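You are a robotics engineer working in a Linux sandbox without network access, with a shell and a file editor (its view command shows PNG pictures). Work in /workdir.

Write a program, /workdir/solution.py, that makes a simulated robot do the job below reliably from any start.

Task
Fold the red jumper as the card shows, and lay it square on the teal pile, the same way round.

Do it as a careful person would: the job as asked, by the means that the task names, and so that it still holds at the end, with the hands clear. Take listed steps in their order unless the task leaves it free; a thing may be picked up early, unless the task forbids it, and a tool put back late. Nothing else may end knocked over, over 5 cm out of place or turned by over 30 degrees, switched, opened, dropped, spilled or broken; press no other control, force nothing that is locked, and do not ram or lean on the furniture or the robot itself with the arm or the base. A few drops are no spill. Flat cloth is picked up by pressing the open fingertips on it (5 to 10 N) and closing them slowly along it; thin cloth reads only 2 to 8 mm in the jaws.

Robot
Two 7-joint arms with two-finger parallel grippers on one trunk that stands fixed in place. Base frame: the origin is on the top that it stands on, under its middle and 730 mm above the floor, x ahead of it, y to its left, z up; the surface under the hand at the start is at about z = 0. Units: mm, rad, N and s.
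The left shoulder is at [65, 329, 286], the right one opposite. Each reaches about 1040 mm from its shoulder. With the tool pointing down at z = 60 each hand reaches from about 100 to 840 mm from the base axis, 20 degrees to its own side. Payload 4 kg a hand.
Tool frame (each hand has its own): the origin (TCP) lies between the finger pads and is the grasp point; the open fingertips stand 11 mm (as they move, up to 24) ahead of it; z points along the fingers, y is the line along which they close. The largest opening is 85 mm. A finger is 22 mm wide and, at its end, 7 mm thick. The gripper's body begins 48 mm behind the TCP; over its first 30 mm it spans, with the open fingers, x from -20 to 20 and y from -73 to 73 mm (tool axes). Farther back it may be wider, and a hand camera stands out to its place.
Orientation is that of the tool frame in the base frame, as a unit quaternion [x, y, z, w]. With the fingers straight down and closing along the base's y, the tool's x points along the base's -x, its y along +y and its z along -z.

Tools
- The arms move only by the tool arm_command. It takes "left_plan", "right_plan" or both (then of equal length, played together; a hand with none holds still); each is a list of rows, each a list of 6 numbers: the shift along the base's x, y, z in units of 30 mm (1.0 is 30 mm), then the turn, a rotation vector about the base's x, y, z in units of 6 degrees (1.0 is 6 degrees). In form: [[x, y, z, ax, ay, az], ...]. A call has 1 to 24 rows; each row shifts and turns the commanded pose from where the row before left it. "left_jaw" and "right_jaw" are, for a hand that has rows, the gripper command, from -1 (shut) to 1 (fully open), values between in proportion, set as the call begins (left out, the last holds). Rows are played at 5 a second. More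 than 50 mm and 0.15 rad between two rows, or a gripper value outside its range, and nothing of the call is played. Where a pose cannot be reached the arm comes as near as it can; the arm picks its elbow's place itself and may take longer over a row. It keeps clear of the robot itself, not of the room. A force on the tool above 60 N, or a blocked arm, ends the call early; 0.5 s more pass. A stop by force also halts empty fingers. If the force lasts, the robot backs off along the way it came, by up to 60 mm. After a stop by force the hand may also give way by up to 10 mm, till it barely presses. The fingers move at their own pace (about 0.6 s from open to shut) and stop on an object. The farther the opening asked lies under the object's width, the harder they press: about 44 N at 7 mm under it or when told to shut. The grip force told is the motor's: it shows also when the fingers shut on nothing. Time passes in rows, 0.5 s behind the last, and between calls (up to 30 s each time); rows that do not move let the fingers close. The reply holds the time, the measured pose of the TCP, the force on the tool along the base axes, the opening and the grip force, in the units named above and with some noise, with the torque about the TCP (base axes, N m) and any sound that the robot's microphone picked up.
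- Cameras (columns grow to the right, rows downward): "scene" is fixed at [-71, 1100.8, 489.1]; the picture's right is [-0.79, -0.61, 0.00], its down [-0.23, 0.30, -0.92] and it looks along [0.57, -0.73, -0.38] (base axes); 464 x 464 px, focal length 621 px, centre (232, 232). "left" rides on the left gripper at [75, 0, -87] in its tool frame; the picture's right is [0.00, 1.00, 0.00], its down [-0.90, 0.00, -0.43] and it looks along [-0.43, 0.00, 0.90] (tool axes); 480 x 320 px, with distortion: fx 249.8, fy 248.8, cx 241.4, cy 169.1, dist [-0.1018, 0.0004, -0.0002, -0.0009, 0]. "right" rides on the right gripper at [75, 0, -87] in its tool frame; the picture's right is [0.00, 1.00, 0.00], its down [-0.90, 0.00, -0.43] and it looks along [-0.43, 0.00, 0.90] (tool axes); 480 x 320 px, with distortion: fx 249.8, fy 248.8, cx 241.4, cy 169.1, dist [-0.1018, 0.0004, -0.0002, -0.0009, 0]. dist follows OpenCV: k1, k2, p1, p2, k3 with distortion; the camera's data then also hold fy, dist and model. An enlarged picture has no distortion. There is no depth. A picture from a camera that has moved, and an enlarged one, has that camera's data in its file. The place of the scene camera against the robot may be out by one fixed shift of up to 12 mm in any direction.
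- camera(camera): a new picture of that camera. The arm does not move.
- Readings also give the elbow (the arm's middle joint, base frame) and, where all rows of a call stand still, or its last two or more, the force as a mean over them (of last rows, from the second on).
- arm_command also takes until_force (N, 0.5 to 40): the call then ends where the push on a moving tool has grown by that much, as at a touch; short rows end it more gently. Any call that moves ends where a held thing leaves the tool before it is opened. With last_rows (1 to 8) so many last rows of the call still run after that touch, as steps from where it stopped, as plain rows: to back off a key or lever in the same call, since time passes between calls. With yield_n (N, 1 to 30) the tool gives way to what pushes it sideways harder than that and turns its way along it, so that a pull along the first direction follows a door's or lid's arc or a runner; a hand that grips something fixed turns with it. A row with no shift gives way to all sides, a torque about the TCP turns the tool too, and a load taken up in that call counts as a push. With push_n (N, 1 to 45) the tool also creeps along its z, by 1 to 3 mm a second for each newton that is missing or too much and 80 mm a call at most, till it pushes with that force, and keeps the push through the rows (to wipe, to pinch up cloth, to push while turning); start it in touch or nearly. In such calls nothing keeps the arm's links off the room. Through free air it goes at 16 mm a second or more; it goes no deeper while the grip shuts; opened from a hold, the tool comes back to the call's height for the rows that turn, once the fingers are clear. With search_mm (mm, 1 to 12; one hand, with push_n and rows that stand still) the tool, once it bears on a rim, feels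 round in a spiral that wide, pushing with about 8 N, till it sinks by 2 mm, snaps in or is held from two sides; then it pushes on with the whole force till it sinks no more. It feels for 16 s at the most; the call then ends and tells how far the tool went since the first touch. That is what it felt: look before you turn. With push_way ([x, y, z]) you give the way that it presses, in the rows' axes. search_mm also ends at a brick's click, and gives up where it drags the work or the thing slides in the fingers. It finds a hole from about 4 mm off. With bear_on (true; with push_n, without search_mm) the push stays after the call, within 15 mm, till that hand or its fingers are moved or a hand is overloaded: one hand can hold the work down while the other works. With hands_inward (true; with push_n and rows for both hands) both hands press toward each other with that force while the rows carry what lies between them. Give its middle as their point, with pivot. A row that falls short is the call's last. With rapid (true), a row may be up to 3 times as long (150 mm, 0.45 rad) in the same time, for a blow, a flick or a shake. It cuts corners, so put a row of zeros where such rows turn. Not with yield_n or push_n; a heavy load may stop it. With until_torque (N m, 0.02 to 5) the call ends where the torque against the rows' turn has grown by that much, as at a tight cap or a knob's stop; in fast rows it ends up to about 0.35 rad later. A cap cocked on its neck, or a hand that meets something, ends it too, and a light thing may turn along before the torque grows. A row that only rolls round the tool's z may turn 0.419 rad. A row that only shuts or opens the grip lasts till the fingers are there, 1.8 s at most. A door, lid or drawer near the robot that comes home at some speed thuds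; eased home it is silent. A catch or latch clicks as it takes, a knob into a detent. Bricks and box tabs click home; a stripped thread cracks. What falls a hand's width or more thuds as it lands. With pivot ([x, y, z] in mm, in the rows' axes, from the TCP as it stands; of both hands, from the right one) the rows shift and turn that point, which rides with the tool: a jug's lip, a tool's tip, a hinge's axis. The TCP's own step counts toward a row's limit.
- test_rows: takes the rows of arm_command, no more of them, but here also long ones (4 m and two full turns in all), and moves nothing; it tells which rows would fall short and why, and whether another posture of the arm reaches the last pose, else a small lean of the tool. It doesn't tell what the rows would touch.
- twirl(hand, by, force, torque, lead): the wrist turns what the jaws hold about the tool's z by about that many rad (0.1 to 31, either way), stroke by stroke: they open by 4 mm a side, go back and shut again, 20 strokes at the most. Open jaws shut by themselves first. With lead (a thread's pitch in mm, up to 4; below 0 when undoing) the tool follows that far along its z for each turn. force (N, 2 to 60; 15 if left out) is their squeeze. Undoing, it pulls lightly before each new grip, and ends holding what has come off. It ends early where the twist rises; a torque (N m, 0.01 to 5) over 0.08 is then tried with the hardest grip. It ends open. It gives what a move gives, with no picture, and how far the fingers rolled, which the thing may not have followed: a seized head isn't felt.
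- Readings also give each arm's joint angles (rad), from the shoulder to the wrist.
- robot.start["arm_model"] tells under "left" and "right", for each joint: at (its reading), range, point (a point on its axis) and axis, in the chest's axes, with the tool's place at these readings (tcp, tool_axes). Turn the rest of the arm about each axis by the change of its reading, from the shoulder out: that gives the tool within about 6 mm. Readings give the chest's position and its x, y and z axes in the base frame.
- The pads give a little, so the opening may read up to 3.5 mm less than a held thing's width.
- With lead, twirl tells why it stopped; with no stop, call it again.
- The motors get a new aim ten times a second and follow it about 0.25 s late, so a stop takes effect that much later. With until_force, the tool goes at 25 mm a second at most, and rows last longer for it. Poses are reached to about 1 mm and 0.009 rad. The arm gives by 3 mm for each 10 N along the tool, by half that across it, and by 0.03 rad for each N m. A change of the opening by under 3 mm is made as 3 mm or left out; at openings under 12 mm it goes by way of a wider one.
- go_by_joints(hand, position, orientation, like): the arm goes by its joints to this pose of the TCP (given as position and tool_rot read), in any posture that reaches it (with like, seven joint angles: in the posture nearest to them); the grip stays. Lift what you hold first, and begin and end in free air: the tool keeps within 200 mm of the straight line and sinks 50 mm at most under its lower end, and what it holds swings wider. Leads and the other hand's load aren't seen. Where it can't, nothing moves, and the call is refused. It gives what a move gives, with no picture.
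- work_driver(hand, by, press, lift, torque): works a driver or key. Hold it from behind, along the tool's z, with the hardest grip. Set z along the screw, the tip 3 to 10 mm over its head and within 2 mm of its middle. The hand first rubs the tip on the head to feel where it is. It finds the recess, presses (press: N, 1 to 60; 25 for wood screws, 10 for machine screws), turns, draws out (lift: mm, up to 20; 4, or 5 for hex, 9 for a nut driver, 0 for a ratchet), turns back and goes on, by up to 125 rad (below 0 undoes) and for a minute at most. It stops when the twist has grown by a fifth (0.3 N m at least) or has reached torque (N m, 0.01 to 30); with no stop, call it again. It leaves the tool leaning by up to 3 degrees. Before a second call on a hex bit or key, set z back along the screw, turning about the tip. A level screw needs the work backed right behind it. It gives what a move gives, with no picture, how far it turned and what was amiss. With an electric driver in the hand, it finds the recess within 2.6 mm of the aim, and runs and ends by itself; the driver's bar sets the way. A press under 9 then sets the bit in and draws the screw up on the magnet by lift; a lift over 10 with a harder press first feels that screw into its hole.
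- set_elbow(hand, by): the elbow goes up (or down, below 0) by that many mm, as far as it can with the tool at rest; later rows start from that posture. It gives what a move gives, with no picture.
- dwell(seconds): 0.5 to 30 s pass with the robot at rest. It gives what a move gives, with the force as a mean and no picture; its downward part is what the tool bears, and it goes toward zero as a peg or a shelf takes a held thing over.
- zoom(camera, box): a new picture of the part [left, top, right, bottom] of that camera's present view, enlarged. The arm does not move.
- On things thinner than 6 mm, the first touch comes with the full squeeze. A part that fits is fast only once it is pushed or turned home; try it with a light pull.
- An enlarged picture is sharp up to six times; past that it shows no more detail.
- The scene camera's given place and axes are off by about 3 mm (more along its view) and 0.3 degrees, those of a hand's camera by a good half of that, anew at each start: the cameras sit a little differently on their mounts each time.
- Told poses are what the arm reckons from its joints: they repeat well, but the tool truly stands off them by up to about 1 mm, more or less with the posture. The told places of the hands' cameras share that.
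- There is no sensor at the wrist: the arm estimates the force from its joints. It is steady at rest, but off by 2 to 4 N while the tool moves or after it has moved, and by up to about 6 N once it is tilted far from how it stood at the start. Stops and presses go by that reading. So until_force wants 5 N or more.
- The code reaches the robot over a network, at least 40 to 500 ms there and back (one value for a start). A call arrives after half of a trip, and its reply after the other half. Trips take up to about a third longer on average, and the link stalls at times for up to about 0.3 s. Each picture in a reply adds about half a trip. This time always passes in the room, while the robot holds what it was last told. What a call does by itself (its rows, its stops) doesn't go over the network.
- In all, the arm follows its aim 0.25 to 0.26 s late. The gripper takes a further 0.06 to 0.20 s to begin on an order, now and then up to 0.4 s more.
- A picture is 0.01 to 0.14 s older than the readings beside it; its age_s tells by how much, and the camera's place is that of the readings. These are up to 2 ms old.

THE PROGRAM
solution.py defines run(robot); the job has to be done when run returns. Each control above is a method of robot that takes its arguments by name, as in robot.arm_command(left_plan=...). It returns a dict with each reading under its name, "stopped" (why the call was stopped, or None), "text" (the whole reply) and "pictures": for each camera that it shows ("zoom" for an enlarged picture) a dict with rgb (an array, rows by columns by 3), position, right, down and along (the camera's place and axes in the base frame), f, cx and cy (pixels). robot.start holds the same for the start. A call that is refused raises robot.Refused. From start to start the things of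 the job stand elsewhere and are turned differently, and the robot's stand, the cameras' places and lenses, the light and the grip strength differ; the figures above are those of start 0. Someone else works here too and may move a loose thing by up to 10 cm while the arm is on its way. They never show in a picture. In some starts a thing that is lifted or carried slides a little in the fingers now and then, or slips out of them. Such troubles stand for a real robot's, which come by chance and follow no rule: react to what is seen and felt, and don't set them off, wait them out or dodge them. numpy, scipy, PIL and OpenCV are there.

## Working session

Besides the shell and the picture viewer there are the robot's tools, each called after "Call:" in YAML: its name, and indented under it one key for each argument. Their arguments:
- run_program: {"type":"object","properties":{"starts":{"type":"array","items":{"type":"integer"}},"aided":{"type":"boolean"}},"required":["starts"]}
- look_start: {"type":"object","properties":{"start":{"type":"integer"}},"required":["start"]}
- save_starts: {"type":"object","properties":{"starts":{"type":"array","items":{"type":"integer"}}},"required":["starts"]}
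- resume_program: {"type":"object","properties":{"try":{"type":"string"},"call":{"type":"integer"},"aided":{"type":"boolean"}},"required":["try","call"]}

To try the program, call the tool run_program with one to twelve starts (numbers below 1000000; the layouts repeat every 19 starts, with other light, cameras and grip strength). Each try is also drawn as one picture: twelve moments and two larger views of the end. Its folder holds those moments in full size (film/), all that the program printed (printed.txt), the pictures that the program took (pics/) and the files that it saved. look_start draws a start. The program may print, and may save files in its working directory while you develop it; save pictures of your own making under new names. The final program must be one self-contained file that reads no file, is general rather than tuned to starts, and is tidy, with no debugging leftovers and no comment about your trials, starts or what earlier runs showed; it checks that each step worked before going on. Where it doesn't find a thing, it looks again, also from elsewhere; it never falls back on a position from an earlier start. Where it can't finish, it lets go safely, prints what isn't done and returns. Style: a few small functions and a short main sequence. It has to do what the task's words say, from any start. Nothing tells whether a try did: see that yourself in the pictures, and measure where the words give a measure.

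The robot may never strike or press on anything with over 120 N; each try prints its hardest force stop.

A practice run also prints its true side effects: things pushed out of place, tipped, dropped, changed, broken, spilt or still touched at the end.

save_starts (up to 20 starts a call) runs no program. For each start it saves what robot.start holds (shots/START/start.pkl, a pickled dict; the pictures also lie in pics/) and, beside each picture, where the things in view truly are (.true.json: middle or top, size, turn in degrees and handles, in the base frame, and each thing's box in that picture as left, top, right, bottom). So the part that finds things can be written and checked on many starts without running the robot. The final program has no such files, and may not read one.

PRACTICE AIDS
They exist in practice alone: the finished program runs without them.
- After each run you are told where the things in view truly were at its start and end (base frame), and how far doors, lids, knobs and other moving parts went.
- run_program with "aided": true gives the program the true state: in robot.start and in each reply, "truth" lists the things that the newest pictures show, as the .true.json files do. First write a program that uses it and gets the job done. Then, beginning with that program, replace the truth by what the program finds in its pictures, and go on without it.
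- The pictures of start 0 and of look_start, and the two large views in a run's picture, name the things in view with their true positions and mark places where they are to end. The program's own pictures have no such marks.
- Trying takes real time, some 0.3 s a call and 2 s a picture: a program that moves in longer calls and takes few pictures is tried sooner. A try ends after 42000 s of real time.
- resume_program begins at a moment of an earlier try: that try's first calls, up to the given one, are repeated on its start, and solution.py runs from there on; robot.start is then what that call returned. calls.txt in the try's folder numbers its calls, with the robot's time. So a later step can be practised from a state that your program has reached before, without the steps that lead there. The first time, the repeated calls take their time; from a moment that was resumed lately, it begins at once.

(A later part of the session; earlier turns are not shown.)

```bash
cd /workdir && cat src/d_steps.py; cat src/z_dev.py; cat src/v.py
```

```text
# ---------------------------------------------------------------- finding the things

def locate_card(arms):
    """Finds the card, and with it the wall, and lowers the hands clear of the shelf."""
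    for camera in ('scene', 'left', 'right', 'scene'):
        card = find_card(arms.picture(camera))
        if card is not None:
            break
    else:
        raise Trouble('the card was not found')
    arms.card = card - [30, 0]
    arms.move({h: pose((min(p[0], arms.wall - 310), p[1]), 180, p[3]) for h, p in zip(HANDS, map(arms.pose, HANDS))}, jaw=40)
    for h, k in SIDE.items():
        arms.unwind(h, 60 * k)


def locate_pile(arms):
    """Looks for the pile from above, in front of the card, and measures the card from there too."""
    scene = arms.picture('scene')
    teal = largest_patch(sample(scene, redness(scene), GRID, 40) < TEAL, 9)
    before_card = arms.card - [170, 0]
    for xy in [teal.mean(0)] * (len(teal) > 100) + [before_card + [0, y] for y in (0, -130, 130)]:
        picture = look_down(arms, xy)
        card, pile = find_card(picture, arms.card), find_pile(picture)
        arms.card = arms.card if card is None else card
        if pile is not None:
            return pile
    raise Trouble('the teal pile was not found')


def locate_cuffs(arms):
    """Gives the grips on the two outermost tips; on a heap they are turned so that the sleeves untwist when lifted."""
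    scene = arms.picture('scene')
    free = (GRID[..., 0] < arms.wall - 50) & (GRID[..., 1] < arms.card[1] - 200)
    heap = largest_patch((sample(scene, redness(scene), GRID, 45) > RED) & free)
    heap = heap if len(heap) > 300 else look(arms, 0)
    if len(heap) < 300:
        raise Trouble('the red jumper was not found')
    spots = heap.mean(0) + [[30, 110], [30, -110]]
    for _ in range(5):
        arms.move({h: pose(xy, 180, outward(h, xy)) for h, xy in zip(HANDS, spots)})
        log(arms, 'heap')  # dev
        left, right = tips = np.array([find_tip(largest_patch(sample(p, redness(p), GRID, 8) > RED, link=25), way)
                                       for p, way in zip(map(arms.picture, HANDS), (85, -62))])
        say('    tips', left, right)  # dev
        beyond = (tips - spots)[:, 1] * [1, -1]
        if beyond.max() < 15 and beyond.min() > -90 and abs(tips - spots)[:, 0].max() < 130:
            ahead = bearing(left - right) - 90
            if length(left - right) > 300:
                return {'left': pose(left, 0, 90), 'right': pose(right, 0, 90)}
            return {'left': pose(left + 10 * unit(ahead), 0, ahead - 120), 'right': pose(right + 10 * unit(ahead), 0, ahead - 67)}
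        out = max((left - right)[1] / 2 + 30, 110)
        spots = np.c_[np.minimum(tips[:, 0], arms.wall - 150), tips[:, 1].mean() + np.array([out, -out])]
    raise Trouble('the cuffs were not found')


def clear_line(arms, pile):
    """A line along x with room for the spread sleeves on both sides."""
    corner = min(pile.at(u, v)[1] for u in (-92, 92) for v in (-92, 92))
    return Frame((0, min(max(-10, arms.card[1] - 645), arms.card[1] - 445, corner - 355)), 0)


# ---------------------------------------------------------------- the steps, each with its fault in mm

def pull_between(arms):
    """The force with which the cloth draws the hands together."""
    forces = arms.robot.dwell(seconds=0.8)
    return (forces['right_wrist_force'][1] - forces['left_wrist_force'][1]) / 2


def check_cuffs(arms, y):
    """If a cuff has slipped, trails the jumper over the table by the other one, so that both show again."""
    holding = [h for h in HANDS if arms.width(h) > 0.7]
    if len(holding) == 1:
        hand, k, x = holding[0], SIDE[holding[0]], arms.wall - 370
        arms.move({OTHER[hand]: aside(arms, OTHER[hand], y - 60 * k)})
        arms.move({hand: [pose((x, y + v * k), z, 90) for v, z in ((100, 320), (-150, 300), (-150, 60), (330, 20))]})
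    check_held(arms, HANDS)


def lay_out(arms, line):
    """Hangs the jumper taut by its cuffs and draws it onto the table, the hem folded back toward the robot."""
    grips, y = locate_cuffs(arms), line.origin[1]
    for h in ('right', 'left'):
        arms.unwind(h, grips[h][3])
    pinch(arms, grips, 30, press=-0.5)
    show_truth(arms)  # dev
    cuff = {'left': y + 343, 'right': y - 273}
    start, end = np.interp(abs(y + 35), [60, 100], [146, 130]), min(430, arms.wall - 275)

    def draw(*way):
        arms.move({h: [pose((x, cuff[h] + out * k), z, 90 - turn * k, (lean, 0)) for x, out, z, turn, lean in way] for h, k in SIDE.items()})
        if V['drop'] and way[0][1] == 27: arms.hold([V['drop']], 40); arms.hold([V['drop']], 0); V['drop'] = 0  # dev
        check_cuffs(arms, y)
    arms.move({h: [shifted(g, (-25, 0), 100), pose((min(390, arms.wall - 320), (g[1] + cuff[h]) / 2), 200, (g[3] + 100) / 2)]
               for h, g in grips.items()})
    draw((start, 0, 325, 0, -48))
    log(arms, 'slack', True)  # dev
    slack = pull_between(arms)
    for _ in range(4):
        draw((start, 27, 325, 0, -48))
        pull = pull_between(arms) - slack
        log(arms, f'up {slack:.1f} {pull:.1f}')  # dev
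        if pull > V['taut'] or cuff['right'] < y - 310:
            break
        cuff['right'] -= 15
    draw((start, 0, 315, 20, -46))
    arms.hold(HANDS, None)
    draw((start + 3, 0, 180, 20, -30), (end - 17, 4, 35, 20, 0), (end, 4, 12, 20, 0))
    log(arms, 'drawn', True)  # dev
    arms.hold(HANDS, 50)


def turn_hem_out(arms, line, points):
    """Takes the hem by its corners and lays it over, away from the robot."""
    if not 140 < edge(points, 0, 1, -60, 60) - edge(points, 0, -1, -60, 60) < 270 or np.ptp(points[:, 1]) < 500:
        raise Trouble('the corners of the hem were not found')
    middle = np.median(points[:, 1])
    points = points[abs(points[:, 1] - middle) < 180]
    crease, grips = edge(points, 0, 1, middle - 90, middle + 90), {}
    outer = 'left' if line.at(0, middle)[1] > 0 else 'right'
    for h, k in SIDE.items():
        v = points[np.argmax(points @ [-1, 0.8 * k]), 1] - 16 * k
        xy = line.at(edge(points, 0, -1, v - 10, v + 10) + V['hem_a'], v)
        grips[h] = pose(xy, 0, outward(h, xy) if h == outer else 90 * SIDE[outer], (4, 0))
    say('    hem', *[g[:2] for g in grips.values()], crease)  # dev
    pinch(arms, grips, 34, line.u)
    x, y = (grips['left'] + grips['right'])[:2] / 2
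    half, radius = length((grips['left'] - grips['right'])[:2])[0] / 2 + V['spread'], np.clip(crease - x, 170, 190)
    way = [(x + 0.3 * radius, 0.5 * radius, 0), (crease, 0.95 * radius, 0), (crease + 0.7 * radius, 0.65 * radius, 0),
           (min(crease + radius + V['pull'], arms.wall - 100), 8, -10)]

    def draw(*way):
        arms.move({h: [pose((x, y + half * k), z, 90 * SIDE[outer], (lean, 0)) for x, z, lean in way] for h, k in SIDE.items()})
    draw(*way)
    log(arms, 'flipped')  # dev
    arms.hold(HANDS, 22)
    draw(*[(way[-1][0] + x, V['flip_z'], 0) for x in (12, 24, 36)])


def spread(arms, line, _):
    """Spreads the jumper face down, its neck toward the robot."""
    lay_out(arms, line)
    turn_hem_out(arms, line, line.local(look(arms, line.origin[1])))


def spread_fault(points):
    points = find_body(points).local(points)
    return max(points[:, 0].min() - 14, *(least - min(sides(points, u) * [1, -1]) for u, least in ((36, 70), (260, 122), (340, 105))))


def side_excess(points, k):
    """How far that side stands out beyond its fold line, at the shoulder, at the hem and between them."""
    return [max(k * sides(points, u)) - limit for u, limit in
            ((48, FOLD_AT_SHOULDER + 18), (BODY_LENGTH - 17, FOLD_AT_HEM + 18), (260, FOLD_AT_HEM + 16))]


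def stroke_side(arms, body, hand):
    """Strokes the middle of a folded side inward where it stands up."""
    k = SIDE[hand]
    arms.move({OTHER[hand]: aside(arms, OTHER[hand], body.origin[1])})
    arms.move({hand: [pose(body.at(255, k * v), z, body.angle + 90 * k) for v, z in ((135, 120), (135, 20), (80, 17), (35, 12), (35, 90))]},
              jaw=44, step=30)


def fold_side(arms, body, points, hand):
    """Folds that hand's side of the body in, by the shoulder and the corner of the hem."""
    k, y, other = SIDE[hand], body.origin[1], OTHER[hand]
    inward, folds = -k * body.v, []
    for excess, (u, out, line, z, lean, pull) in zip(side_excess(points, k), (
            (62, SHOULDER_OUT, FOLD_AT_SHOULDER, 16, 6, -V['stretch'] / 3),
            (BODY_LENGTH - 17, min(max(k * sides(points, BODY_LENGTH - 17)), 140), FOLD_AT_HEM, 11, 0, V['stretch']))):
        flap = out - 26 - line
        grip = pose(body.at(u, k * (line + flap)), 0, body.angle, 6 * inward)
        if excess > 0:
            folds.append((grip, pose(body.at(u + pull, k * (line - max(flap, 12))), z, body.angle, -25 * inward + lean * body.u), max(flap, 8) + 10))
    if not folds:
        return stroke_side(arms, body, hand)
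    jobs = dict(zip((hand, other), folds))
    if other in jobs:
        arms.move({hand: shifted(folds[0][0], (0, 30 * k), 130), other: pose((arms.wall - 210, y - 130 * k), 170, body.angle)})
        arms.move({other: shifted(folds[1][0], z=100)})
    else:
        arms.move({hand: shifted(folds[0][0], z=150), other: aside(arms, other, y)})
    pinch(arms, {h: job[0] for h, job in jobs.items()}, 36, inward)
    arms.move({h: arc(arms.pose(h), *job[1:]) for h, job in jobs.items()}, step=30)
    let_go(arms, jobs, V['sweep'] * inward)
    if other in jobs:
        arms.move({other: pose((arms.wall - 240, y - 160 * k), 170, 0), hand: pose((folds[0][0][0], y + 160 * k), 150, 0)})


def side_fault(points, hand):
    return max(side_excess(points, SIDE[hand]))


def lay_sleeve(arms, body, points, hand):
    """Swings the sleeve over by its cuff and lays it down along the body."""
    k = SIDE[hand]
    cuff, direction = find_cuff(points, k)
    root, start = np.array([42, k * (2 * FOLD_AT_SHOULDER - SHOULDER_OUT)]), cuff - 24 * unit(direction)
    (du, dv), radius = start - root, length(start - root)[0]
    final = -k * np.degrees(np.arcsin(min((abs(root[1]) + V['cuff_v']) / radius, 0.5)))
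    heading, turn, along = body.angle + direction - 90 * k, 180 * k - direction + final, unit(body.angle + final)
    inward = -unit(body.angle + direction)
    grip = pose(body.at(*start), 0, heading, 6 * inward)
    arms.move({hand: shifted(grip, z=130), OTHER[hand]: aside(arms, OTHER[hand], body.origin[1])})
    pinch(arms, {hand: grip}, 36, inward)
    way = [pose(body.at(*(root + [du - 4, out * dv])), up * abs(dv), heading + part * turn)
           for out, up, part in ((0.88, 0.3, 0.05), (0.58, 0.7, 0.25), (0, 0.9, 0.5))]
    for part in (0.35, 0.7):
        ray = (1 - part) * np.array([du, 0, abs(dv)]) + part * radius * np.array([*unit(final), 0])
        ray *= 0.93 * radius / length(ray)
        way.append(pose(body.at(*(root + ray[:2])), ray[2] + 8, heading + turn * (1 + part) / 2, -15 * part * along))
    way.append(pose(body.at(*(root + (radius - 3) * unit(final))), 15, heading + turn, -20 * along))
    arms.move({hand: way}, step=35)
    let_go(arms, [hand], 25 * along)


def sleeve_fault(points, hand):
    return np.sort(SIDE[hand] * points[:, 1])[-40] - 125


def fold_hem(arms, body, points):
    """Folds the hem up to the shoulders."""
    upper, lower = sides(points, 55).mean(), sides(points, BODY_LENGTH - 14).mean()
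    u = points[abs(points[:, 1] - upper) < 60, 0].min() + V['land'] + 26
    hem = {h: edge(points, 0, 1, lower + 62 * k - 10, lower + 62 * k + 10) - 26 for h, k in SIDE.items()}
    arms.move({h: pose((arms.wall - 320, body.origin[1] + 130 * k), 160, 90 * k) for h, k in SIDE.items()})
    pinch(arms, {h: pose(body.at(hem[h], lower + 62 * k), 0, body.angle + 90 * k, -6 * body.u - 10 * k * body.v)
                 for h, k in SIDE.items()}, 36, -body.u)
    arms.move({h: arc(arms.pose(h), pose(body.at(u, upper + 62 * k), 23, body.angle + 90 * k, 22 * body.u - 10 * k * body.v),
                      0.43 * (hem[h] - u), 8) for h, k in SIDE.items()}, step=35)
    let_go(arms, HANDS, -34 * body.u, 28)


def hem_fault(points):
    return np.ptp(points[:, 0]) - 225


def repeat(arms, frame, points, step, fault, *hand):
    """Does a step until a new look shows that it worked, and gives the jumper's points in the frame."""
    for _ in range(3):
        try:
            step(arms, frame, points, *hand)
        except Trouble:
            say(traceback.format_exc().splitlines()[-1])  # dev
            put_down(arms)
        points = frame.local(look(arms, frame.origin[1]))
        try:
            left_over = fault(points, *hand)
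        except Trouble:
            left_over = np.inf
        say('   ', step.__name__, *hand, 'fault', np.round(left_over), widths(points) if len(points) else '')  # dev
        if left_over <= 0:
            return points
    if left_over > 25:
        raise Trouble(f"the step '{step.__name__.replace('_', ' ')}' did not work")
    return points


def carry(arms, way, jaw=0):
    """Takes the hands side by side through (place, height, direction, lean along it, how far the cloth is laid over).

    A leaning hand holds the cloth by one corner of its fingertips, so that corner is put in place.
    """
    goals = {h: [] for h in HANDS}
    for xy, z, angle, lean, over in way:
        frame, (up, ahead) = Frame(xy, angle), unit(90 * over)
        poses = {h: pose(frame.at(0, V['apart'] * k), z, angle + 90, lean * frame.u - (1 + 11 * k) * frame.v) for h, k in SIDE.items()}
        turns, resting = arms.eased({h: np.array([p, p]) for h, p in poses.items()}), arms.touching(poses, jaw, -z)
        for h, p in poses.items():
            corner = V['corner'] * abs(turns[h][1].apply([1, 0, 0]) @ [*(ahead * frame.u), up])
            lag = corner * ahead + over * V['lag'] * abs(turns[h][1].apply([1, 0, 0])[2])
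            goals[h].append(shifted(p, -lag * frame.u, over * (resting[h][2] - z) - corner * up))
    arms.move(goals, jaw, step=35, turn=6)


def gather(arms, packet, hand, width):
    """Pins the packet with one finger and scrapes all its layers up to it with the other."""
    def fingers(opening, tilt, press):
        grip = pose(packet.at(-opening / 2, 65 * SIDE[hand]), 0, packet.angle + 90, tilt * packet.u)
        return arms.touching({hand: arms.leant(hand, grip)}, opening, press)[hand]
    arms.move({hand: [shifted(fingers(width, 7, 0), z=z) for z in (150, 50)]}, jaw=width)
    snap(arms, hand)  # dev
    for again in range(2):
        if again:
            width += 10
            for opening, tilt in ((20, -8), (width, -12)):
                arms.move({hand: fingers(opening, tilt, -6)}, jaw=opening, step=25, pressing=True)
        for opening, tilt in ((width, 7), (width - 13, 9), (width - 26, 11), (14, 11), (0, 9)):
            arms.move({hand: fingers(opening, tilt, V['press'])}, jaw=opening, step=25, pressing=True)
            log(arms, f'gather {opening}'); opening in (width, width - 26) and snap(arms, hand)  # dev
        arms.move({hand: fingers(0, 7, -8)})
        log(arms, 'gathered'); snap(arms, hand)  # dev
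        if arms.width(hand) > ALL_LAYERS:
            return


def take_packet(arms, packet, width):
    """Pinches all layers at the collar end, one hand after the other so that each can stand upright."""
    grips = {h: pose(packet.at(0, 65 * k), 0, packet.angle + 90, 7 * packet.u) for h, k in SIDE.items()}
    second, first = sorted(HANDS, key=lambda h: length(grips[h][:2] - shoulder(h)[:2])[0])
    arms.move({h: pose((arms.wall - 380, packet.origin[1] + 160 * k), 170, 90 if k > 0 else 0) for h, k in SIDE.items()})
    arms.unwind('right', 90)
    arms.unwind('left')
    gather(arms, packet, first, width)
    lean = arms.leant(second, shifted(grips[second], -width / 2 * packet.u))[4:] - 20 * SIDE[first] * packet.v
    arms.move({first: pose(grips[first][:2], 14, packet.angle + 90, lean)})
    gather(arms, packet, second, width)
    check_held(arms, HANDS)


def turn_onto_pile(arms, body, points, pile):
    """Lifts the folded jumper by its collar end and lays it over onto the pile, face up."""
    top, end, bite = points[:, 0].min(), edge(points, 0, 1, -40, 40), V['land'] + V['bite']
    middle = (sides(points, top + 90).mean() + sides(points, end - 30).mean()) / 2
    packet, hang = Frame(body.at(top + bite, middle), body.angle), end - top - bite + 5
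    take_packet(arms, packet, bite + 8)
    carry(arms, [(packet.at(u, 0), z, packet.angle, 0, 0) for u, z in ((15, 65), (55, 130), (80, 180), (80, 240))])
    log(arms, 'lifted'); snap(arms, 'left'); show_truth(arms)  # dev
    check_held(arms, HANDS)
    pile, down = Frame(pile.at(0, -3), pile.angle), V['down']
    carry(arms, [((max(arms.wall - 400, 250), (packet.origin[1] + pile.origin[1]) / 2), 255, pile.angle / 2, 0, 0),
                 (pile.at(-20, 0), 260, pile.angle, 0, 0), (pile.at(down, 0), hang + 90, pile.angle, 0, 0)])
    log(arms, 'over'); snap(arms, 'scene')  # dev
    last = down + hang + V['more']
    carry(arms, [(pile.at(down + on * (last - down), 0), 63 + up * (hang - 4), pile.angle, V['roll'] * min(1.3 * on, 1), on)
                 for on, up in ((0.03, 1), (0.3, 0.83), (0.62, 0.55), (0.88, 0.24), (1, 0))])
    log(arms, 'placed'); snap(arms, 'scene'); show_truth(arms)  # dev
    carry(arms, [(pile.at(last, 0), 59, pile.angle, V['roll'], 1)], 28)
    carry(arms, [(pile.at(last + u, 0), z, pile.angle, lean, 1) for u, z, lean in
                 ((25, V['out_z'], V['out_roll']), (bite + 5, V['out_z'] - 2, V['out_roll']), (bite + 5, 150, -10))], 28)
    arms.move({'right': aside(arms, 'right', pile.origin[1] - 100) + pose((0, 0), 0, 90), 'left': pose(pile.at(0, 40), 240, 90)})


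def stroke(arms, pile, way, width, **manner):
    """Takes the left hand's open fingertips, side by side across the pile, through (u, v, z, turn)."""
    poses = [pose(pile.at(u, v), z + 1 - drawn_back(width), pile.angle + turn, -6 * pile.u) for u, v, z, turn in way]
    arms.move({'left': [arms.leant('left', p) for p in poses]}, jaw=width, **manner)


def comb(arms, pile):
    """Strokes over the collar, so that it unfolds and spreads."""
    stroke(arms, pile, [(u, 0, z, 0) for u, z in ((V['comb'], 140), (V['comb'], 67), (40, 66))], 44, step=30)
    stroke(arms, pile, [(u, 0, z, 0) for u, z in ((50, 63), (60, 62), (90, 62), (90, 140))], 85, step=30)


def draw_out(arms, pile):
    """Draws the top layer toward the collar with the open fingertips, which rolls the fold out to length."""
    for _ in range(3):
        line, skew = find_band(report(arms, pile), pile)
        pull = V['line'] - line
        say('    band', round(line), round(skew))  # dev
        if pull < 5:
            return
        start, pull = line + V['draw_u'], 1.15 * pull + 4
        stroke(arms, pile, [(start, 0, z, np.clip(skew, -pull, pull)) for z in (150, V['draw_z'], V['draw_z'])], 85, pressing=True)
        log(arms, 'press')  # dev
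        stroke(arms, pile, [(start + pull, 0, V['draw_z'], 0)], 85, step=12, pressing=True)
        log(arms, 'drew')  # dev
        stroke(arms, pile, [(start + pull, 0, 140, 0)], 85)


def pat(arms, pile):
    """Presses the fold flat."""
    for v in (48, -48):
        above, on = (V['pat_u'], v, 130, 0), (V['pat_u'], v, V['pat_z'] + 2, 0)
        stroke(arms, pile, [above], 48)
        stroke(arms, pile, [on, on], 48, step=25)
        log(arms, 'pat')  # dev
        stroke(arms, pile, [above], 48)


def fold_jumper(arms):
    locate_card(arms)
    pile = locate_pile(arms)
    line = clear_line(arms, pile)
    say('variant', V, 'card', arms.card, 'pile', pile.origin, pile.angle, 'y', line.origin[1])  # dev
    points = repeat(arms, line, None, spread, spread_fault) + line.origin
    body = find_body(points)
    points = body.local(points)
    say('    frame', body.origin, body.angle, widths(points))  # dev
    for step, fault in ((fold_side, side_fault), (lay_sleeve, sleeve_fault)):
        for hand in HANDS:
            points = repeat(arms, body, points, step, fault, hand)
    points = repeat(arms, body, points, fold_hem, hem_fault)
    pile = locate_pile(arms)
    turn_onto_pile(arms, body, points, pile)
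    report(arms, pile)  # dev
    comb(arms, pile)
    draw_out(arms, pile)
    pat(arms, pile)
    report(arms, pile, True)  # dev


def run(robot):
    arms = Arms(robot)
    arms = Arms(Spy(robot))  # dev
    try:
        fold_jumper(arms)
    except (Trouble, robot.Refused) as trouble:
        say(traceback.format_exc())  # dev
        if arms.card is not None:
            put_down(arms)
        print(f'The jumper is not folded onto the pile: {trouble}')


# ================================================================ dev
import os, time, builtins, traceback
START=int(os.getcwd().split('start')[-1].split('_')[0]) if 'start' in os.getcwd() else int(os.environ.get('START',17))
_log=open('log.txt','a') if 'start' in os.getcwd() else None
_t0=time.time()
np.set_printoptions(suppress=True,precision=1,linewidth=200,legacy='1.25')
def say(*a): builtins.print(*a,file=_log,flush=True)
def log(arms,tag,q=False):
    r=arms.state; arms.tag=tag; ps={h:arms.pose(h) for h in HANDS}
    for h in HANDS: ps[h][:3]-=arms.sunk[h]
    say(f"[{tag}] t={r['time_s']} real={time.time()-_t0:.0f}",*[f"{h[0]}:{ps[h].round().astype(int).tolist()} F{np.round(r[h+'_wrist_force']).astype(int).tolist()} w{r[h+'_width']} sw{arms.swing(h)}" for h in HANDS])
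    if q:
        for h in HANDS: say('     ',h,r[h+'_joint angles'],r[h+'_elbow'])
class Spy:
    def __init__(s,robot): s.r=robot; s.start=robot.start; s.Refused=robot.Refused; s.known={}; s.n=0
    def __getattr__(s,name):
        def call(**kw):
            try: r=getattr(s.r,name)(**kw)
            except s.Refused as e: say('   REFUSED',name,e); raise
            for t in r.get('truth',[]): s.known[t['name']+(' top' if t['centre'][2]>30 and 'teal' in t['name'] else '')]=t
            bad=[f'{k}: {v}' for k,v in r.items() if 'out of reach' in k]
            if r.get('stopped') or (bad and name!='set_elbow'): say('   TROUBLE',name,r.get('stopped'),bad,[(r[h+'_position'],r[h+'_joint angles'],r[h+'_elbow']) for h in HANDS])
            return r
        return call
def show_truth(arms):
    t=arms.robot.known.get('red jumper')
    if t: say('    truth',*[f"{k}={np.array(t[k]).astype(int).tolist()}" for k in ('centre','own_corners','neck','top_z') if k in t],t.get('lies_open'))
def snap(arms,*cams):
    for c in cams: arms.picture(c)
def widths(q):
    out=[]
    for u in (30,55,100,160,220,280,340):
        try: out.append(f'{u}:{edge(q,1,1,u-8,u+8):.0f}/{edge(q,1,-1,u-8,u+8):.0f}')
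        except Trouble: pass
    return ' '.join(out)+f' ends {q[:,0].min():.0f} {q[:,0].max():.0f}'
def report(arms,pile,last=False):
    picture=look_down(arms,pile.origin)
    q=pile.local(largest_patch(sample(picture,redness(picture),GRID,76)>RED,15)); log(arms,'end')
    t=arms.robot.known.get('red jumper'); more=''
    if t: more=f"neck {pile.local(np.array(t['neck'][:2]))} z{t['neck'][2]} top {t['top_z']} cz {t['centre'][2]}"
    say('RESULT u',*[f'{edge(q,0,k,-70,70):.0f}' for k in (-1,1)],'v',*[f'{edge(q,1,k,-70,70):.0f}' for k in (-1,1)],'box',q.min(0),q.max(0),more,'pile',*pile.origin.round(),round(pile.angle))
    if t: say('    corners',pile.local(np.array(t['corners'])[:,:2]).round().tolist())
    if not last: return picture
    else:
        arms.move({'left':pose(pile.at(-10,170),100,pile.angle+90,-50*pile.v)},jaw=85); arms.picture('left'); arms.picture('scene')
_run=run
def run(robot):
    try: _run(robot)
    except Exception: say(traceback.format_exc())
V=dict(taut=2.6,drop=0,stretch=1,comb=20,hem_a=24,spread=3,pull=20,flip_z=6,cuff_v=38,sweep=32,land=8,bite=38,press=2.5,apart=66,corner=16,lag=11,down=-108,more=0,roll=-45,out_z=61,out_roll=-12,line=9,draw_u=25,draw_z=56.5,pat_u=-55,pat_z=59)
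if START//19%2: V.update(land=16)
if START==543: V['drop']='right'
```

```bash
cd /workdir && for s in 539 558 543; do echo == $s; grep -v "^\[\(down\|shut\|look\)\]" runs/030_start$s/log.txt | cut -c1-220 | head -70; done
```

```text
== 539
variant {'taut': 2.6, 'drop': 0, 'stretch': 1, 'comb': 20, 'hem_a': 24, 'spread': 3, 'pull': 20, 'flip_z': 6, 'cuff_v': 38, 'sweep': 32, 'land': 8, 'bite': 38, 'press': 2.5, 'apart': 66, 'corner': 16, 'lag': 11, 'down': 
[heap] t=34.9 real=26 l:[389, 169, 179, 90, 7, 1] F[1, 1, 0] w40.9 sw4 r:[389, -51, 181, -90, 0, 0] F[0, 0, -1] w40.3 sw-3
    tips [351.6 152.8] [431.3  -1.3]
    elbow left 1 -> -12 [360. 158. 383.] drift [1.]
    elbow right 1 -> -15 [440.   3. 383.] drift [1.]
    elbow right -11 -> -18 [440.   3. 335.] drift [0.]
    truth centre=[357, 73, 23] own_corners=[[361, 173, 7], [453, -4, 5], [385, 33, 9], [302, 60, 3]] neck=[419, 104, 1] top_z=87 0.19
[slack] t=73.5 real=575 l:[146, 333, 325, 90, -23, 0] F[1, 1, -2] w2.9 sw21 r:[145, -283, 325, 90, -23, 0] F[-1, 2, -1] w4.3 sw17
      left [0.887, -0.318, 0.639, 2.014, 0.066, 1.777, -1.876] [-16.1, 433.0, 687.0]
      right [0.997, -0.283, 0.579, 2.004, -0.028, 1.738, 1.112] [3.0, -428.8, 690.9]
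[up 0.2 1.6] t=76.2 real=696 l:[146, 360, 325, 90, -23, 0] F[0, -2, -1] w2.9 sw24 r:[146, -309, 325, 90, -23, 0] F[-1, 2, 0] w4.3 sw20
[up 0.2 2.2] t=78.9 real=771 l:[146, 360, 325, 90, -23, 0] F[0, -2, -1] w2.9 sw24 r:[146, -326, 324, 90, -23, 0] F[0, 3, -2] w4.3 sw22
[up 0.2 4.0] t=81.5 real=851 l:[146, 360, 325, 90, -23, 0] F[0, -3, -1] w2.9 sw24 r:[146, -339, 326, 90, -23, 0] F[1, 5, -1] w4.3 sw25
    elbow right -4 -> -18 [ 320. -312.  346.] drift [0.]
[drawn] t=94.9 real=1247 l:[320, 337, 12, 70, 0, 5] F[1, 0, 0] w2.9 sw-11 r:[319, -317, 13, 110, 0, 0] F[-1, 1, 0] w4.3 sw-13
      left [0.384, 0.525, 0.412, 2.47, -0.586, 0.216, -0.667] [259.9, 256.0, 649.0]
      right [0.41, 0.529, 0.475, 2.468, -0.871, 0.297, 2.782] [259.1, -250.1, 648.2]
    elbow left -11 -> -18 [319. 310. 345.] drift [0.]
    truth centre=[261, -29, 7] own_corners=[[310, 343, 16], [318, -293, 10], [229, -198, 1], [217, 116, 1]] neck=[186, -47, 2] top_z=30 0.58
    hem [153.3  68. ] [ 157.3 -134. ] 314.7
    elbow left 29 -> -27 [472.  71. 411.] drift [11.]
    elbow right -2 -> -15 [ 472. -137.  411.] drift [-3.]
    elbow right -20 -> -30 [ 459. -137.  340.] drift [-1.]
[flipped] t=164.9 real=2093 l:[495, 72, 8, -90, -1, 0] F[0, 0, 2] w4.3 sw-26 r:[495, -137, 9, -90, 6, 0] F[-1, -1, 1] w3.6 sw-36
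    elbow left -25 -> -33 [438.  83. 451.] drift [-7.]
   TROUBLE set_elbow stopped (left hand): the arm was blocked (upper arm on something outside); the commanded pose is now the measured one ['left hand out of reach, approached as far as the arm can: row 1'] [([528.4, 67.
    truth centre=[366, -41, 5] own_corners=[[310, 318, 16], [335, -293, 10], [274, -206, 1], [251, 94, 1]] neck=[211, -62, 2] top_z=30 0.83
    spread fault 12.0 220:6/-112 280:193/-209 340:333/-339 ends 208 548
[heap] t=200.2 real=2266 l:[353, 89, 181, 90, 2, 0] F[1, 1, -1] w40.0 sw2 r:[353, -129, 181, -90, 1, 0] F[-2, 0, -2] w40.3 sw2
    tips [338.5 197.3] [ 519.9 -155.7]
[heap] t=202.7 real=2270 l:[338, 228, 180, 90, 0, 0] F[1, 1, 0] w40.0 sw1 r:[445, -186, 179, -90, 10, 0] F[-1, 0, 0] w40.3 sw0
    tips [328.  313.7] [ 340.8 -295.5]
[heap] t=205.9 real=2273 l:[328, 344, 180, 90, 0, 0] F[1, 0, -1] w40.3 sw0 r:[342, -325, 180, -90, 0, 0] F[0, 0, -1] w40.3 sw0
    tips [326.7 315.9] [ 325.6 -332.2]
<run_path>.Trouble: the jumper lies too near to the wall or the card
    truth centre=[366, -41, 5] own_corners=[[310, 318, 16], [335, -293, 10], [274, -206, 1], [251, 94, 1]] neck=[211, -62, 2] top_z=30 0.83
    spread fault 10.0 220:6/-111 280:193/-209 340:329/-337 ends 208 548
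[heap] t=237.5 real=2299 l:[353, 89, 181, 90, 2, 0] F[0, 1, 0] w40.0 sw3 r:[353, -130, 181, -90, 1, 0] F[0, 0, -1] w40.3 sw0
    tips [338.5 197.3] [ 519.9 -155.8]
[heap] t=240.5 real=2303 l:[339, 227, 180, 90, 0, 0] F[-1, 1, 0] w40.0 sw1 r:[445, -186, 181, -90, 10, 0] F[-1, -1, -1] w40.3 sw-1
    tips [327.9 313.6] [ 339.9 -298.9]
[heap] t=243.9 real=2306 l:[327, 344, 180, 90, 0, 0] F[0, 0, 0] w40.0 sw0 r:[341, -329, 180, -90, 0, 0] F[0, 0, -1] w40.3 sw0
    tips [326.9 315.9] [ 323.1 -334.3]
<run_path>.Trouble: the jumper lies too near to the wall or the card
    truth centre=[366, -41, 5] own_corners=[[310, 318, 16], [335, -293, 10], [274, -206, 1], [251, 94, 1]] neck=[211, -62, 2] top_z=30 0.83
    spread fault 11.0 220:6/-112 280:193/-209 340:329/-339 ends 208 548
    frame [190.1 -55.6] 1.8844742878371497 30:50/-73 55:98/-115 100:241/-292 160:369/-260 220:151/-144 280:141/-140 340:130/-125 ends 16 356
    elbow left 8 -> -12 [381.  93. 450.] drift [-2.]
    elbow left -9 -> -21 [435. 113. 374.] drift [5.]
    elbow left -14 -> -30 [435. 113. 324.] drift [3.]
[laid] t=292.3 real=2423 l:[528, 1, 12, -2, 18, 24] F[0, 2, 3] w4.0 sw-60 r:[235, -385, 220, -45, 0, 0] F[0, 0, -2] w40.3 sw22
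    truth centre=[372, -49, 6] own_corners=[[308, 295, 16], [335, -293, 10], [273, -205, 1], [276, 99, 1]] neck=[217, -53, 2] top_z=30 0.77
    fold_side left fault 23.0 30:51/-66 55:91/-112 100:167/-293 160:315/-259 220:134/-146 280:101/-144 340:64/-128 ends 20 364
    elbow left 2 -> -12 [380.  88. 449.] drift [-3.]
    truth centre=[374, -55, 6] own_corners=[[313, 271, 16], [335, -293, 10], [273, -205, 1], [290, 96, 2]] neck=[218, -52, 2] top_z=30 0.73
    fold_side left fault -7.0 30:53/-66 55:87/-112 100:144/-293 160:317/-259 220:117/-146 280:80/-144 340:62/-129 ends 18 364
    elbow right 4 -> -15 [ 418. -202.  369.] drift [-1.]
    elbow right -5 -> -39 [ 338. -196.  277.] drift [6.]
[laid] t=371.4 real=2686 l:[235, 275, 220, 45, 0, 0] F[0, 0, -1] w40.0 sw8 r:[530, -90, 12, 6, 20, -24] F[0, -3, 4] w4.3 sw-63
    truth centre=[385, -45, 7] own_corners=[[313, 271, 16], [379, -267, 11], [299, -197, 1], [290, 96, 2]] neck=[222, -57, 2] top_z=33 0.67
    fold_side right fault -1.0 30:7/-61 55:80/-97 100:144/-143 160:317/-282 220:117/-108 280:81/-79 340:66/-70 ends 24 368
<run_path>.Trouble: the jumper lies too near to the wall or the card
    truth centre=[385, -45, 7] own_corners=[[313, 271, 16], [379, -267, 11], [299, -197, 1], [290, 96, 2]] neck=[222, -57, 2] top_z=33 0.67
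    lay_sleeve left fault 190.0 30:7/-61 55:80/-96 100:144/-143 160:317/-282 220:119/-107 280:81/-79 340:66/-70 ends 24 368
<run_path>.Trouble: the jumper lies too near to the wall or the card
    truth centre=[385, -45, 7] own_corners=[[313, 271, 16], [379, -267, 11], [299, -197, 1], [290, 96, 2]] neck=[222, -57, 2] top_z=33 0.67
    lay_sleeve left fault 194.0 30:6/-61 55:81/-97 100:144/-143 160:320/-282 220:119/-107 280:81/-79 340:66/-69 ends 24 368
<run_path>.Trouble: the jumper lies too near to the wall or the card
    truth centre=[385, -45, 7] own_corners=[[313, 271, 16], [379, -267, 11], [299, -197, 1], [290, 96, 2]] neck=[222, -57, 2] top_z=33 0.67
    lay_sleeve left fault 194.0 30:5/-61 55:81/-97 100:144/-142 160:320/-282 220:119/-107 280:81/-79 340:66/-70 ends 24 366
== 558
variant {'taut': 2.6, 'drop': 0, 'stretch': 1, 'comb': 20, 'hem_a': 24, 'spread': 3, 'pull': 20, 'flip_z': 6, 'cuff_v': 38, 'sweep': 32, 'land': 16, 'bite': 38, 'press': 2.5, 'apart': 66, 'corner': 16, 'lag': 11, 'down':
[heap] t=30.2 real=25 l:[385, 181, 180, 90, 6, 0] F[-2, -1, 2] w40.0 sw8 r:[385, -40, 180, -90, 0, 0] F[1, 0, -1] w40.5 sw-2
    tips [352.8 152.8] [433.3  -4.4]
    elbow left 1 -> -12 [362. 157. 383.] drift [1.]
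    elbow right 2 -> -15 [442.   0. 383.] drift [1.]
    elbow right -12 -> -18 [442.   0. 333.] drift [0.]
    truth centre=[356, 73, 23] own_corners=[[361, 174, 8], [452, -3, 4], [385, 34, 8], [302, 60, 3]] neck=[418, 105, 2] top_z=87 0.19
[slack] t=70.0 real=497 l:[145, 332, 325, 90, -23, 0] F[1, -1, 0] w2.8 sw20 r:[146, -283, 325, 90, -23, 0] F[1, 2, -4] w4.8 sw14
      left [0.883, -0.316, 0.635, 2.014, 0.066, 1.777, -1.885] [-14.9, 431.9, 686.8]
      right [0.899, -0.26, 0.522, 2.002, -0.038, 1.74, 1.154] [-0.9, -416.0, 693.1]
[up 1.7 1.1] t=72.7 real=608 l:[146, 360, 325, 90, -23, 0] F[1, -4, 1] w2.5 sw25 r:[146, -309, 325, 90, -23, 0] F[2, 3, -3] w4.8 sw17
[up 1.7 2.8] t=75.3 real=685 l:[147, 360, 325, 90, -23, 0] F[1, -3, 1] w2.5 sw25 r:[146, -326, 326, 90, -23, 0] F[1, 6, -2] w4.8 sw19
[drawn] t=84.4 real=917 l:[320, 338, 11, 70, 0, 5] F[1, 0, 1] w2.5 sw-14 r:[320, -302, 13, 110, 0, 0] F[-1, 1, -1] w4.8 sw-11
      left [0.456, 0.543, 0.506, 2.473, -0.754, 0.248, -0.496] [260.1, 239.0, 643.9]
      right [0.426, 0.524, 0.428, 2.459, -0.817, 0.29, 2.67] [256.1, -248.0, 649.1]
    truth centre=[248, 5, 7] own_corners=[[298, 322, 23], [336, -292, 4], [192, -145, 1], [202, 155, 1]] neck=[161, 0, 2] top_z=31 0.58
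    hem [155.3 104. ] [155.3 -82. ] 306.7
    elbow right 20 -> 12 [467. -85. 411.] drift [11.]
   TROUBLE arm_command stopped in row 5 (right hand): the arm was blocked (upper arm on something outside); the commanded pose is now the measured one [] [([423.1, 107.0, 134.9], [0.97, 0.452, 0.494, 1.963, -0.218, 0.668
    elbow left -12 -> -33 [477. 107. 342.] drift [-1.]
    elbow right 20 -> 60 [492. -85. 342.] drift [1.]
   TROUBLE set_elbow stopped (right hand): the arm was blocked (upper arm on something outside); the commanded pose is now the measured one ['right hand out of reach, approached as far as the arm can: row 1'] [([422.8, 1
   TROUBLE arm_command stopped in row 3 (right hand): the arm was blocked (forearm on something outside); the commanded pose is now the measured one [] [([428.5, 106.6, 129.8], [1.223, 0.663, 1.014, 1.876, -0.667, 0.958,
<run_path>.Trouble: a move ended 134 mm short (stopped in row 3 (right hand): the arm was blocked (forearm on something outside); the commanded pose is now the measured one)
    elbow right 21 -> 12 [415. -83. 434.] drift [0.]
    truth centre=[320, 4, 5] own_corners=[[301, 316, 23], [338, -292, 3], [201, -145, 1], [210, 153, 2]] neck=[163, 0, 3] top_z=39 0.8
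    spread fault 74.0 160:41/23 220:180/-176 280:278/-295 340:330/-325 ends 164 478
[heap] t=173.2 real=1662 l:[298, 142, 180, 90, 0, 0] F[1, 1, -1] w40.8 sw1 r:[299, -78, 180, -90, 0, 0] F[-1, -2, 0] w39.5 sw4
    tips [317.3 252.2] [ 299.2 -188.1]
[heap] t=175.7 real=1665 l:[317, 282, 180, 90, 0, 0] F[-1, -1, 1] w40.8 sw1 r:[298, -219, 180, -90, 0, 0] F[0, 2, -2] w39.5 sw1
    tips [310.  337.5] [ 325.8 -316.7]
[heap] t=178.7 real=1668 l:[309, 367, 180, 90, 0, 0] F[0, -1, 0] w40.8 sw1 r:[326, -345, 180, -90, 0, 0] F[0, 0, -1] w39.5 sw0
    tips [309.5 337.6] [ 326.5 -317.8]
    elbow left -4 -> -18 [311. 280. 330.] drift [-7.]
    elbow right 2 -> -27 [ 326. -276.  332.] drift [-8.]
    elbow left -13 -> -21 [311. 280. 330.] drift [-5.]
    elbow left -24 -> -33 [311. 284. 332.] drift [0.]
    truth centre=[320, 5, 5] own_corners=[[306, 314, 9], [334, -292, 11], [201, -145, 1], [210, 153, 2]] neck=[163, 0, 3] top_z=39 0.79
[slack] t=210.9 real=2050 l:[146, 333, 326, 90, -23, 0] F[1, 0, -1] w5.2 sw-43 r:[146, -283, 325, 90, -23, 0] F[2, 1, -5] w6.0 sw-40
      left [1.761, 0.494, 2.41, 2.016, -0.052, 1.803, -0.815] [38.0, 127.0, 654.1]
      right [2.028, 0.459, 2.398, 2.009, -0.127, 1.843, 2.04] [-9.1, -152.0, 661.0]
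[up 0.4 0.7] t=213.7 real=2193 l:[146, 360, 325, 90, -23, 0] F[1, -1, 1] w5.2 sw-37 r:[145, -310, 325, 90, -23, 0] F[1, 2, -2] w5.5 sw-35
[up 0.4 0.4] t=216.5 real=2287 l:[146, 359, 325, 90, -23, 0] F[1, 0, 1] w5.2 sw-37 r:[147, -326, 326, 90, -23, 0] F[1, 1, -4] w5.5 sw-33
[up 0.4 1.4] t=219.2 real=2370 l:[145, 360, 325, 90, -23, 0] F[1, -1, 0] w5.2 sw-37 r:[146, -339, 324, 90, -23, 0] F[1, 2, -3] w5.5 sw-30
[up 0.4 1.1] t=221.8 real=2443 l:[146, 360, 325, 90, -23, 0] F[1, -2, 0] w5.2 sw-38 r:[146, -355, 325, 90, -23, 0] F[1, 2, -2] w5.5 sw-28
    elbow left 11 -> -12 [320. 310. 345.] drift [-7.]
   REFUSED go_by_joints it found no way there; nothing moved
    elbow right 11 -> -12 [ 320. -311.  345.] drift [-6.]
   REFUSED go_by_joints it found no way there; nothing moved
[drawn] t=231.9 real=2705 l:[321, 337, 12, 70, 0, 5] F[-1, 1, 2] w4.8 sw7 r:[321, -332, 12, 110, 0, -3] F[0, 0, -1] w5.5 sw9
      left [2.955, -0.52, 2.915, 2.466, 0.881, 0.255, -2.096] [268.0, 351.1, 652.0]
      right [2.89, -0.525, 2.845, 2.461, 0.874, 0.269, 1.056] [267.9, -365.1, 651.0]
    truth centre=[224, 0, 6] own_corners=[[303, 315, 15], [334, -304, 9], [158, -162, 10], [162, 161, 9]] neck=[114, -1, 12] top_z=27 0.56
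    hem [137.3 104. ] [ 189.3 -172. ] 266.7
    elbow left 20 -> -42 [476. 109. 341.] drift [10.]
    elbow right -3 -> -30 [ 436. -177.  341.] drift [-4.]
[flipped] t=310.4 real=3307 l:[457, 110, 10, -90, -4, 1] F[0, 0, 2] w3.5 sw-28 r:[457, -177, 8, -90, 4, 0] F[0, 1, -2] w2.5 sw-37
    truth centre=[390, 0, 11] own_corners=[[303, 252, 15], [359, -264, 8], [482, -167, 16], [431, 110, 1]] neck=[447, -54, 19] top_z=44 0.44
    spread fault 126.0 280:299/277 340:257/-291 ends 278 498
[heap] t=345.1 real=3448 l:[362, 166, 181, 90, 2, 0] F[-1, -1, 0] w40.5 sw1 r:[362, -54, 180, -90, 3, 0] F[0, -1, -1] w40.5 sw0
    tips [303.9 273.3] [ 474.5 -168.7]
[heap] t=347.8 real=3450 l:[303, 303, 180, 90, 0, 0] F[0, 0, 0] w40.8 sw1 r:[445, -200, 180, -90, 10, 0] F[0, 1, -2] w40.5 sw-1
    tips [300.5 274.6] [ 344.  -279.2]
[heap] t=350.4 real=3453 l:[300, 305, 180, 90, 0, 0] F[0, 0, 0] w40.5 sw1 r:[343, -309, 180, -90, 0, 0] F[0, 2, -2] w40.5 sw0
    tips [302.4 274.3] [ 343.6 -279.7]
    elbow left -2 -> -24 [305. 274. 333.] drift [1.]
    elbow right 1 -> -30 [ 339. -272.  334.] drift [-2.]
    truth centre=[389, 0, 11] own_corners=[[297, 251, 13], [354, -266, 2], [480, -168, 16], [430, 110, 2]] neck=[447, -53, 19] top_z=44 0.43
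[slack] t=380.3 real=3726 l:[146, 333, 326, 90, -23, 0] F[1, -1, -2] w5.2 sw-32 r:[146, -283, 326, 90, -23, 0] F[2, 1, -4] w4.5 sw-38
      left [1.995, 0.386, 2.478, 2.014, -0.023, 1.785, -1.012] [9.2, 175.1, 673.9]
== 543
variant {'taut': 2.6, 'drop': 'right', 'stretch': 1, 'comb': 20, 'hem_a': 24, 'spread': 3, 'pull': 20, 'flip_z': 6, 'cuff_v': 38, 'sweep': 32, 'land': 8, 'bite': 38, 'press': 2.5, 'apart': 66, 'corner': 16, 'lag': 11, 'd
[heap] t=35.4 real=27 l:[453, 98, 181, 90, 0, 0] F[1, 0, 0] w39.6 sw3 r:[452, -122, 180, -90, 0, 0] F[-1, -1, 2] w40.9 sw-2
    tips [419.2  62.6] [510.7 -79.3]
    truth centre=[431, -15, 23] own_corners=[[428, 87, 6], [536, -81, 7], [462, -52, 8], [377, -32, 3]] neck=[489, 22, 1] top_z=86 0.19
[slack] t=64.0 real=400 l:[146, 257, 325, 90, -48, 0] F[1, -1, 2] w2.6 sw-6 r:[145, -357, 325, 90, -48, 0] F[2, -1, -2] w4.3 sw4
      left [0.728, 0.164, 0.599, 1.934, -0.169, 1.902, -1.651] [118.1, 287.0, 700.0]
      right [-0.295, 0.155, -0.232, 1.93, 0.068, 1.899, 1.618] [118.9, -353.9, 701.9]
<run_path>.Trouble: the jumper slipped out of the fingers
    truth centre=[309, 71, 15] own_corners=[[367, 226, 11], [93, 75, 9], [207, 47, 1], [456, 37, 9]] neck=[327, -31, 2] top_z=62 0.35
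    spread fault 175.0 100:214/158 160:221/149 220:196/115 280:188/51 340:170/80 ends 76 454
[heap] t=100.6 real=1017 l:[359, 179, 181, 90, 0, 0] F[0, 0, 0] w39.9 sw-2 r:[359, -41, 181, -90, 0, 0] F[-1, 0, 0] w39.9 sw9
    tips [379.  246.2] [392.7 -12.8]
[heap] t=103.9 real=1020 l:[380, 276, 180, 90, 0, 0] F[1, -3, 1] w39.9 sw-3 r:[392, -42, 179, -90, 0, 0] F[-2, -2, 2] w39.9 sw9
    tips [373.4 247.2] [382.9 -17.9]
    truth centre=[310, 70, 12] own_corners=[[367, 224, 14], [93, 75, 9], [208, 40, 1], [453, 31, 10]] neck=[332, -32, 2] top_z=53 0.35
   TROUBLE arm_command stopped in row 10 (right hand): the held thing left the tool; the commanded pose is now the measured one [] [([372.2, 249.4, 167.1], [0.356, 0.23, 0.129, 2.11, -0.04, 0.803, 1.038], [153.1, 301.2, 
<run_path>.Trouble: a move ended 113 mm short (stopped in row 10 (right hand): the held thing left the tool; the commanded pose is now the measured one)
    truth centre=[313, 83, 16] own_corners=[[349, 246, 17], [99, 76, 9], [233, 1, 1], [429, 113, 2]] neck=[373, -31, 15] top_z=65 0.35
    spread fault inf 100:198/163 160:209/157 220:173/86 280:171/52 340:112/29 ends 94 426
[heap] t=146.0 real=1404 l:[315, 173, 181, 90, 0, 0] F[1, -1, 1] w39.9 sw-2 r:[316, -47, 180, -90, 0, 0] F[-3, 0, 0] w39.9 sw3
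    tips [373.5 281.3] [341.9 -35.7]
[heap] t=149.6 real=1407 l:[373, 312, 180, 90, 0, 0] F[0, -1, 0] w39.9 sw-4 r:[341, -65, 180, -90, 0, 0] F[-1, -3, 0] w39.9 sw2
    tips [371.3 271.9] [339.4 -36.5]
    truth centre=[315, 83, 14] own_corners=[[361, 250, 9], [100, 76, 9], [238, -8, 1], [429, 113, 2]] neck=[365, -27, 2] top_z=63 0.34
   TROUBLE arm_command stopped in row 8 (right hand): the held thing left the tool; the commanded pose is now the measured one [] [([389.7, 265.3, 225.5], [0.209, 0.166, 0.024, 1.96, -0.005, 1.018, -1.843], [129.0, 321.1
<run_path>.Trouble: the jumper slipped out of the fingers
    truth centre=[348, 212, 18] own_corners=[[359, 213, 37], [261, 89, 8], [336, 262, 17], [383, 149, 17]] neck=[440, 255, 11] top_z=58 0.25
    spread fault inf 280:334/187 340:334/215 ends 234 440
Traceback (most recent call last):
  File "solution.py", line 953, in run
    fold_jumper(arms)
    ~~~~~~~~~~~^^^^^^
  File "solution.py", line 932, in fold_jumper
    points = repeat(arms, line, None, spread, spread_fault) + line.origin
             ~~~~~~^^^^^^^^^^^^^^^^^^^^^^^^^^^^^^^^^^^^^^^^
  File "solution.py", line 810, in repeat
    raise Trouble(f"the step '{step.__name__.replace('_', ' ')}' did not work")
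<run_path>.Trouble: the step 'spread' did not work
```

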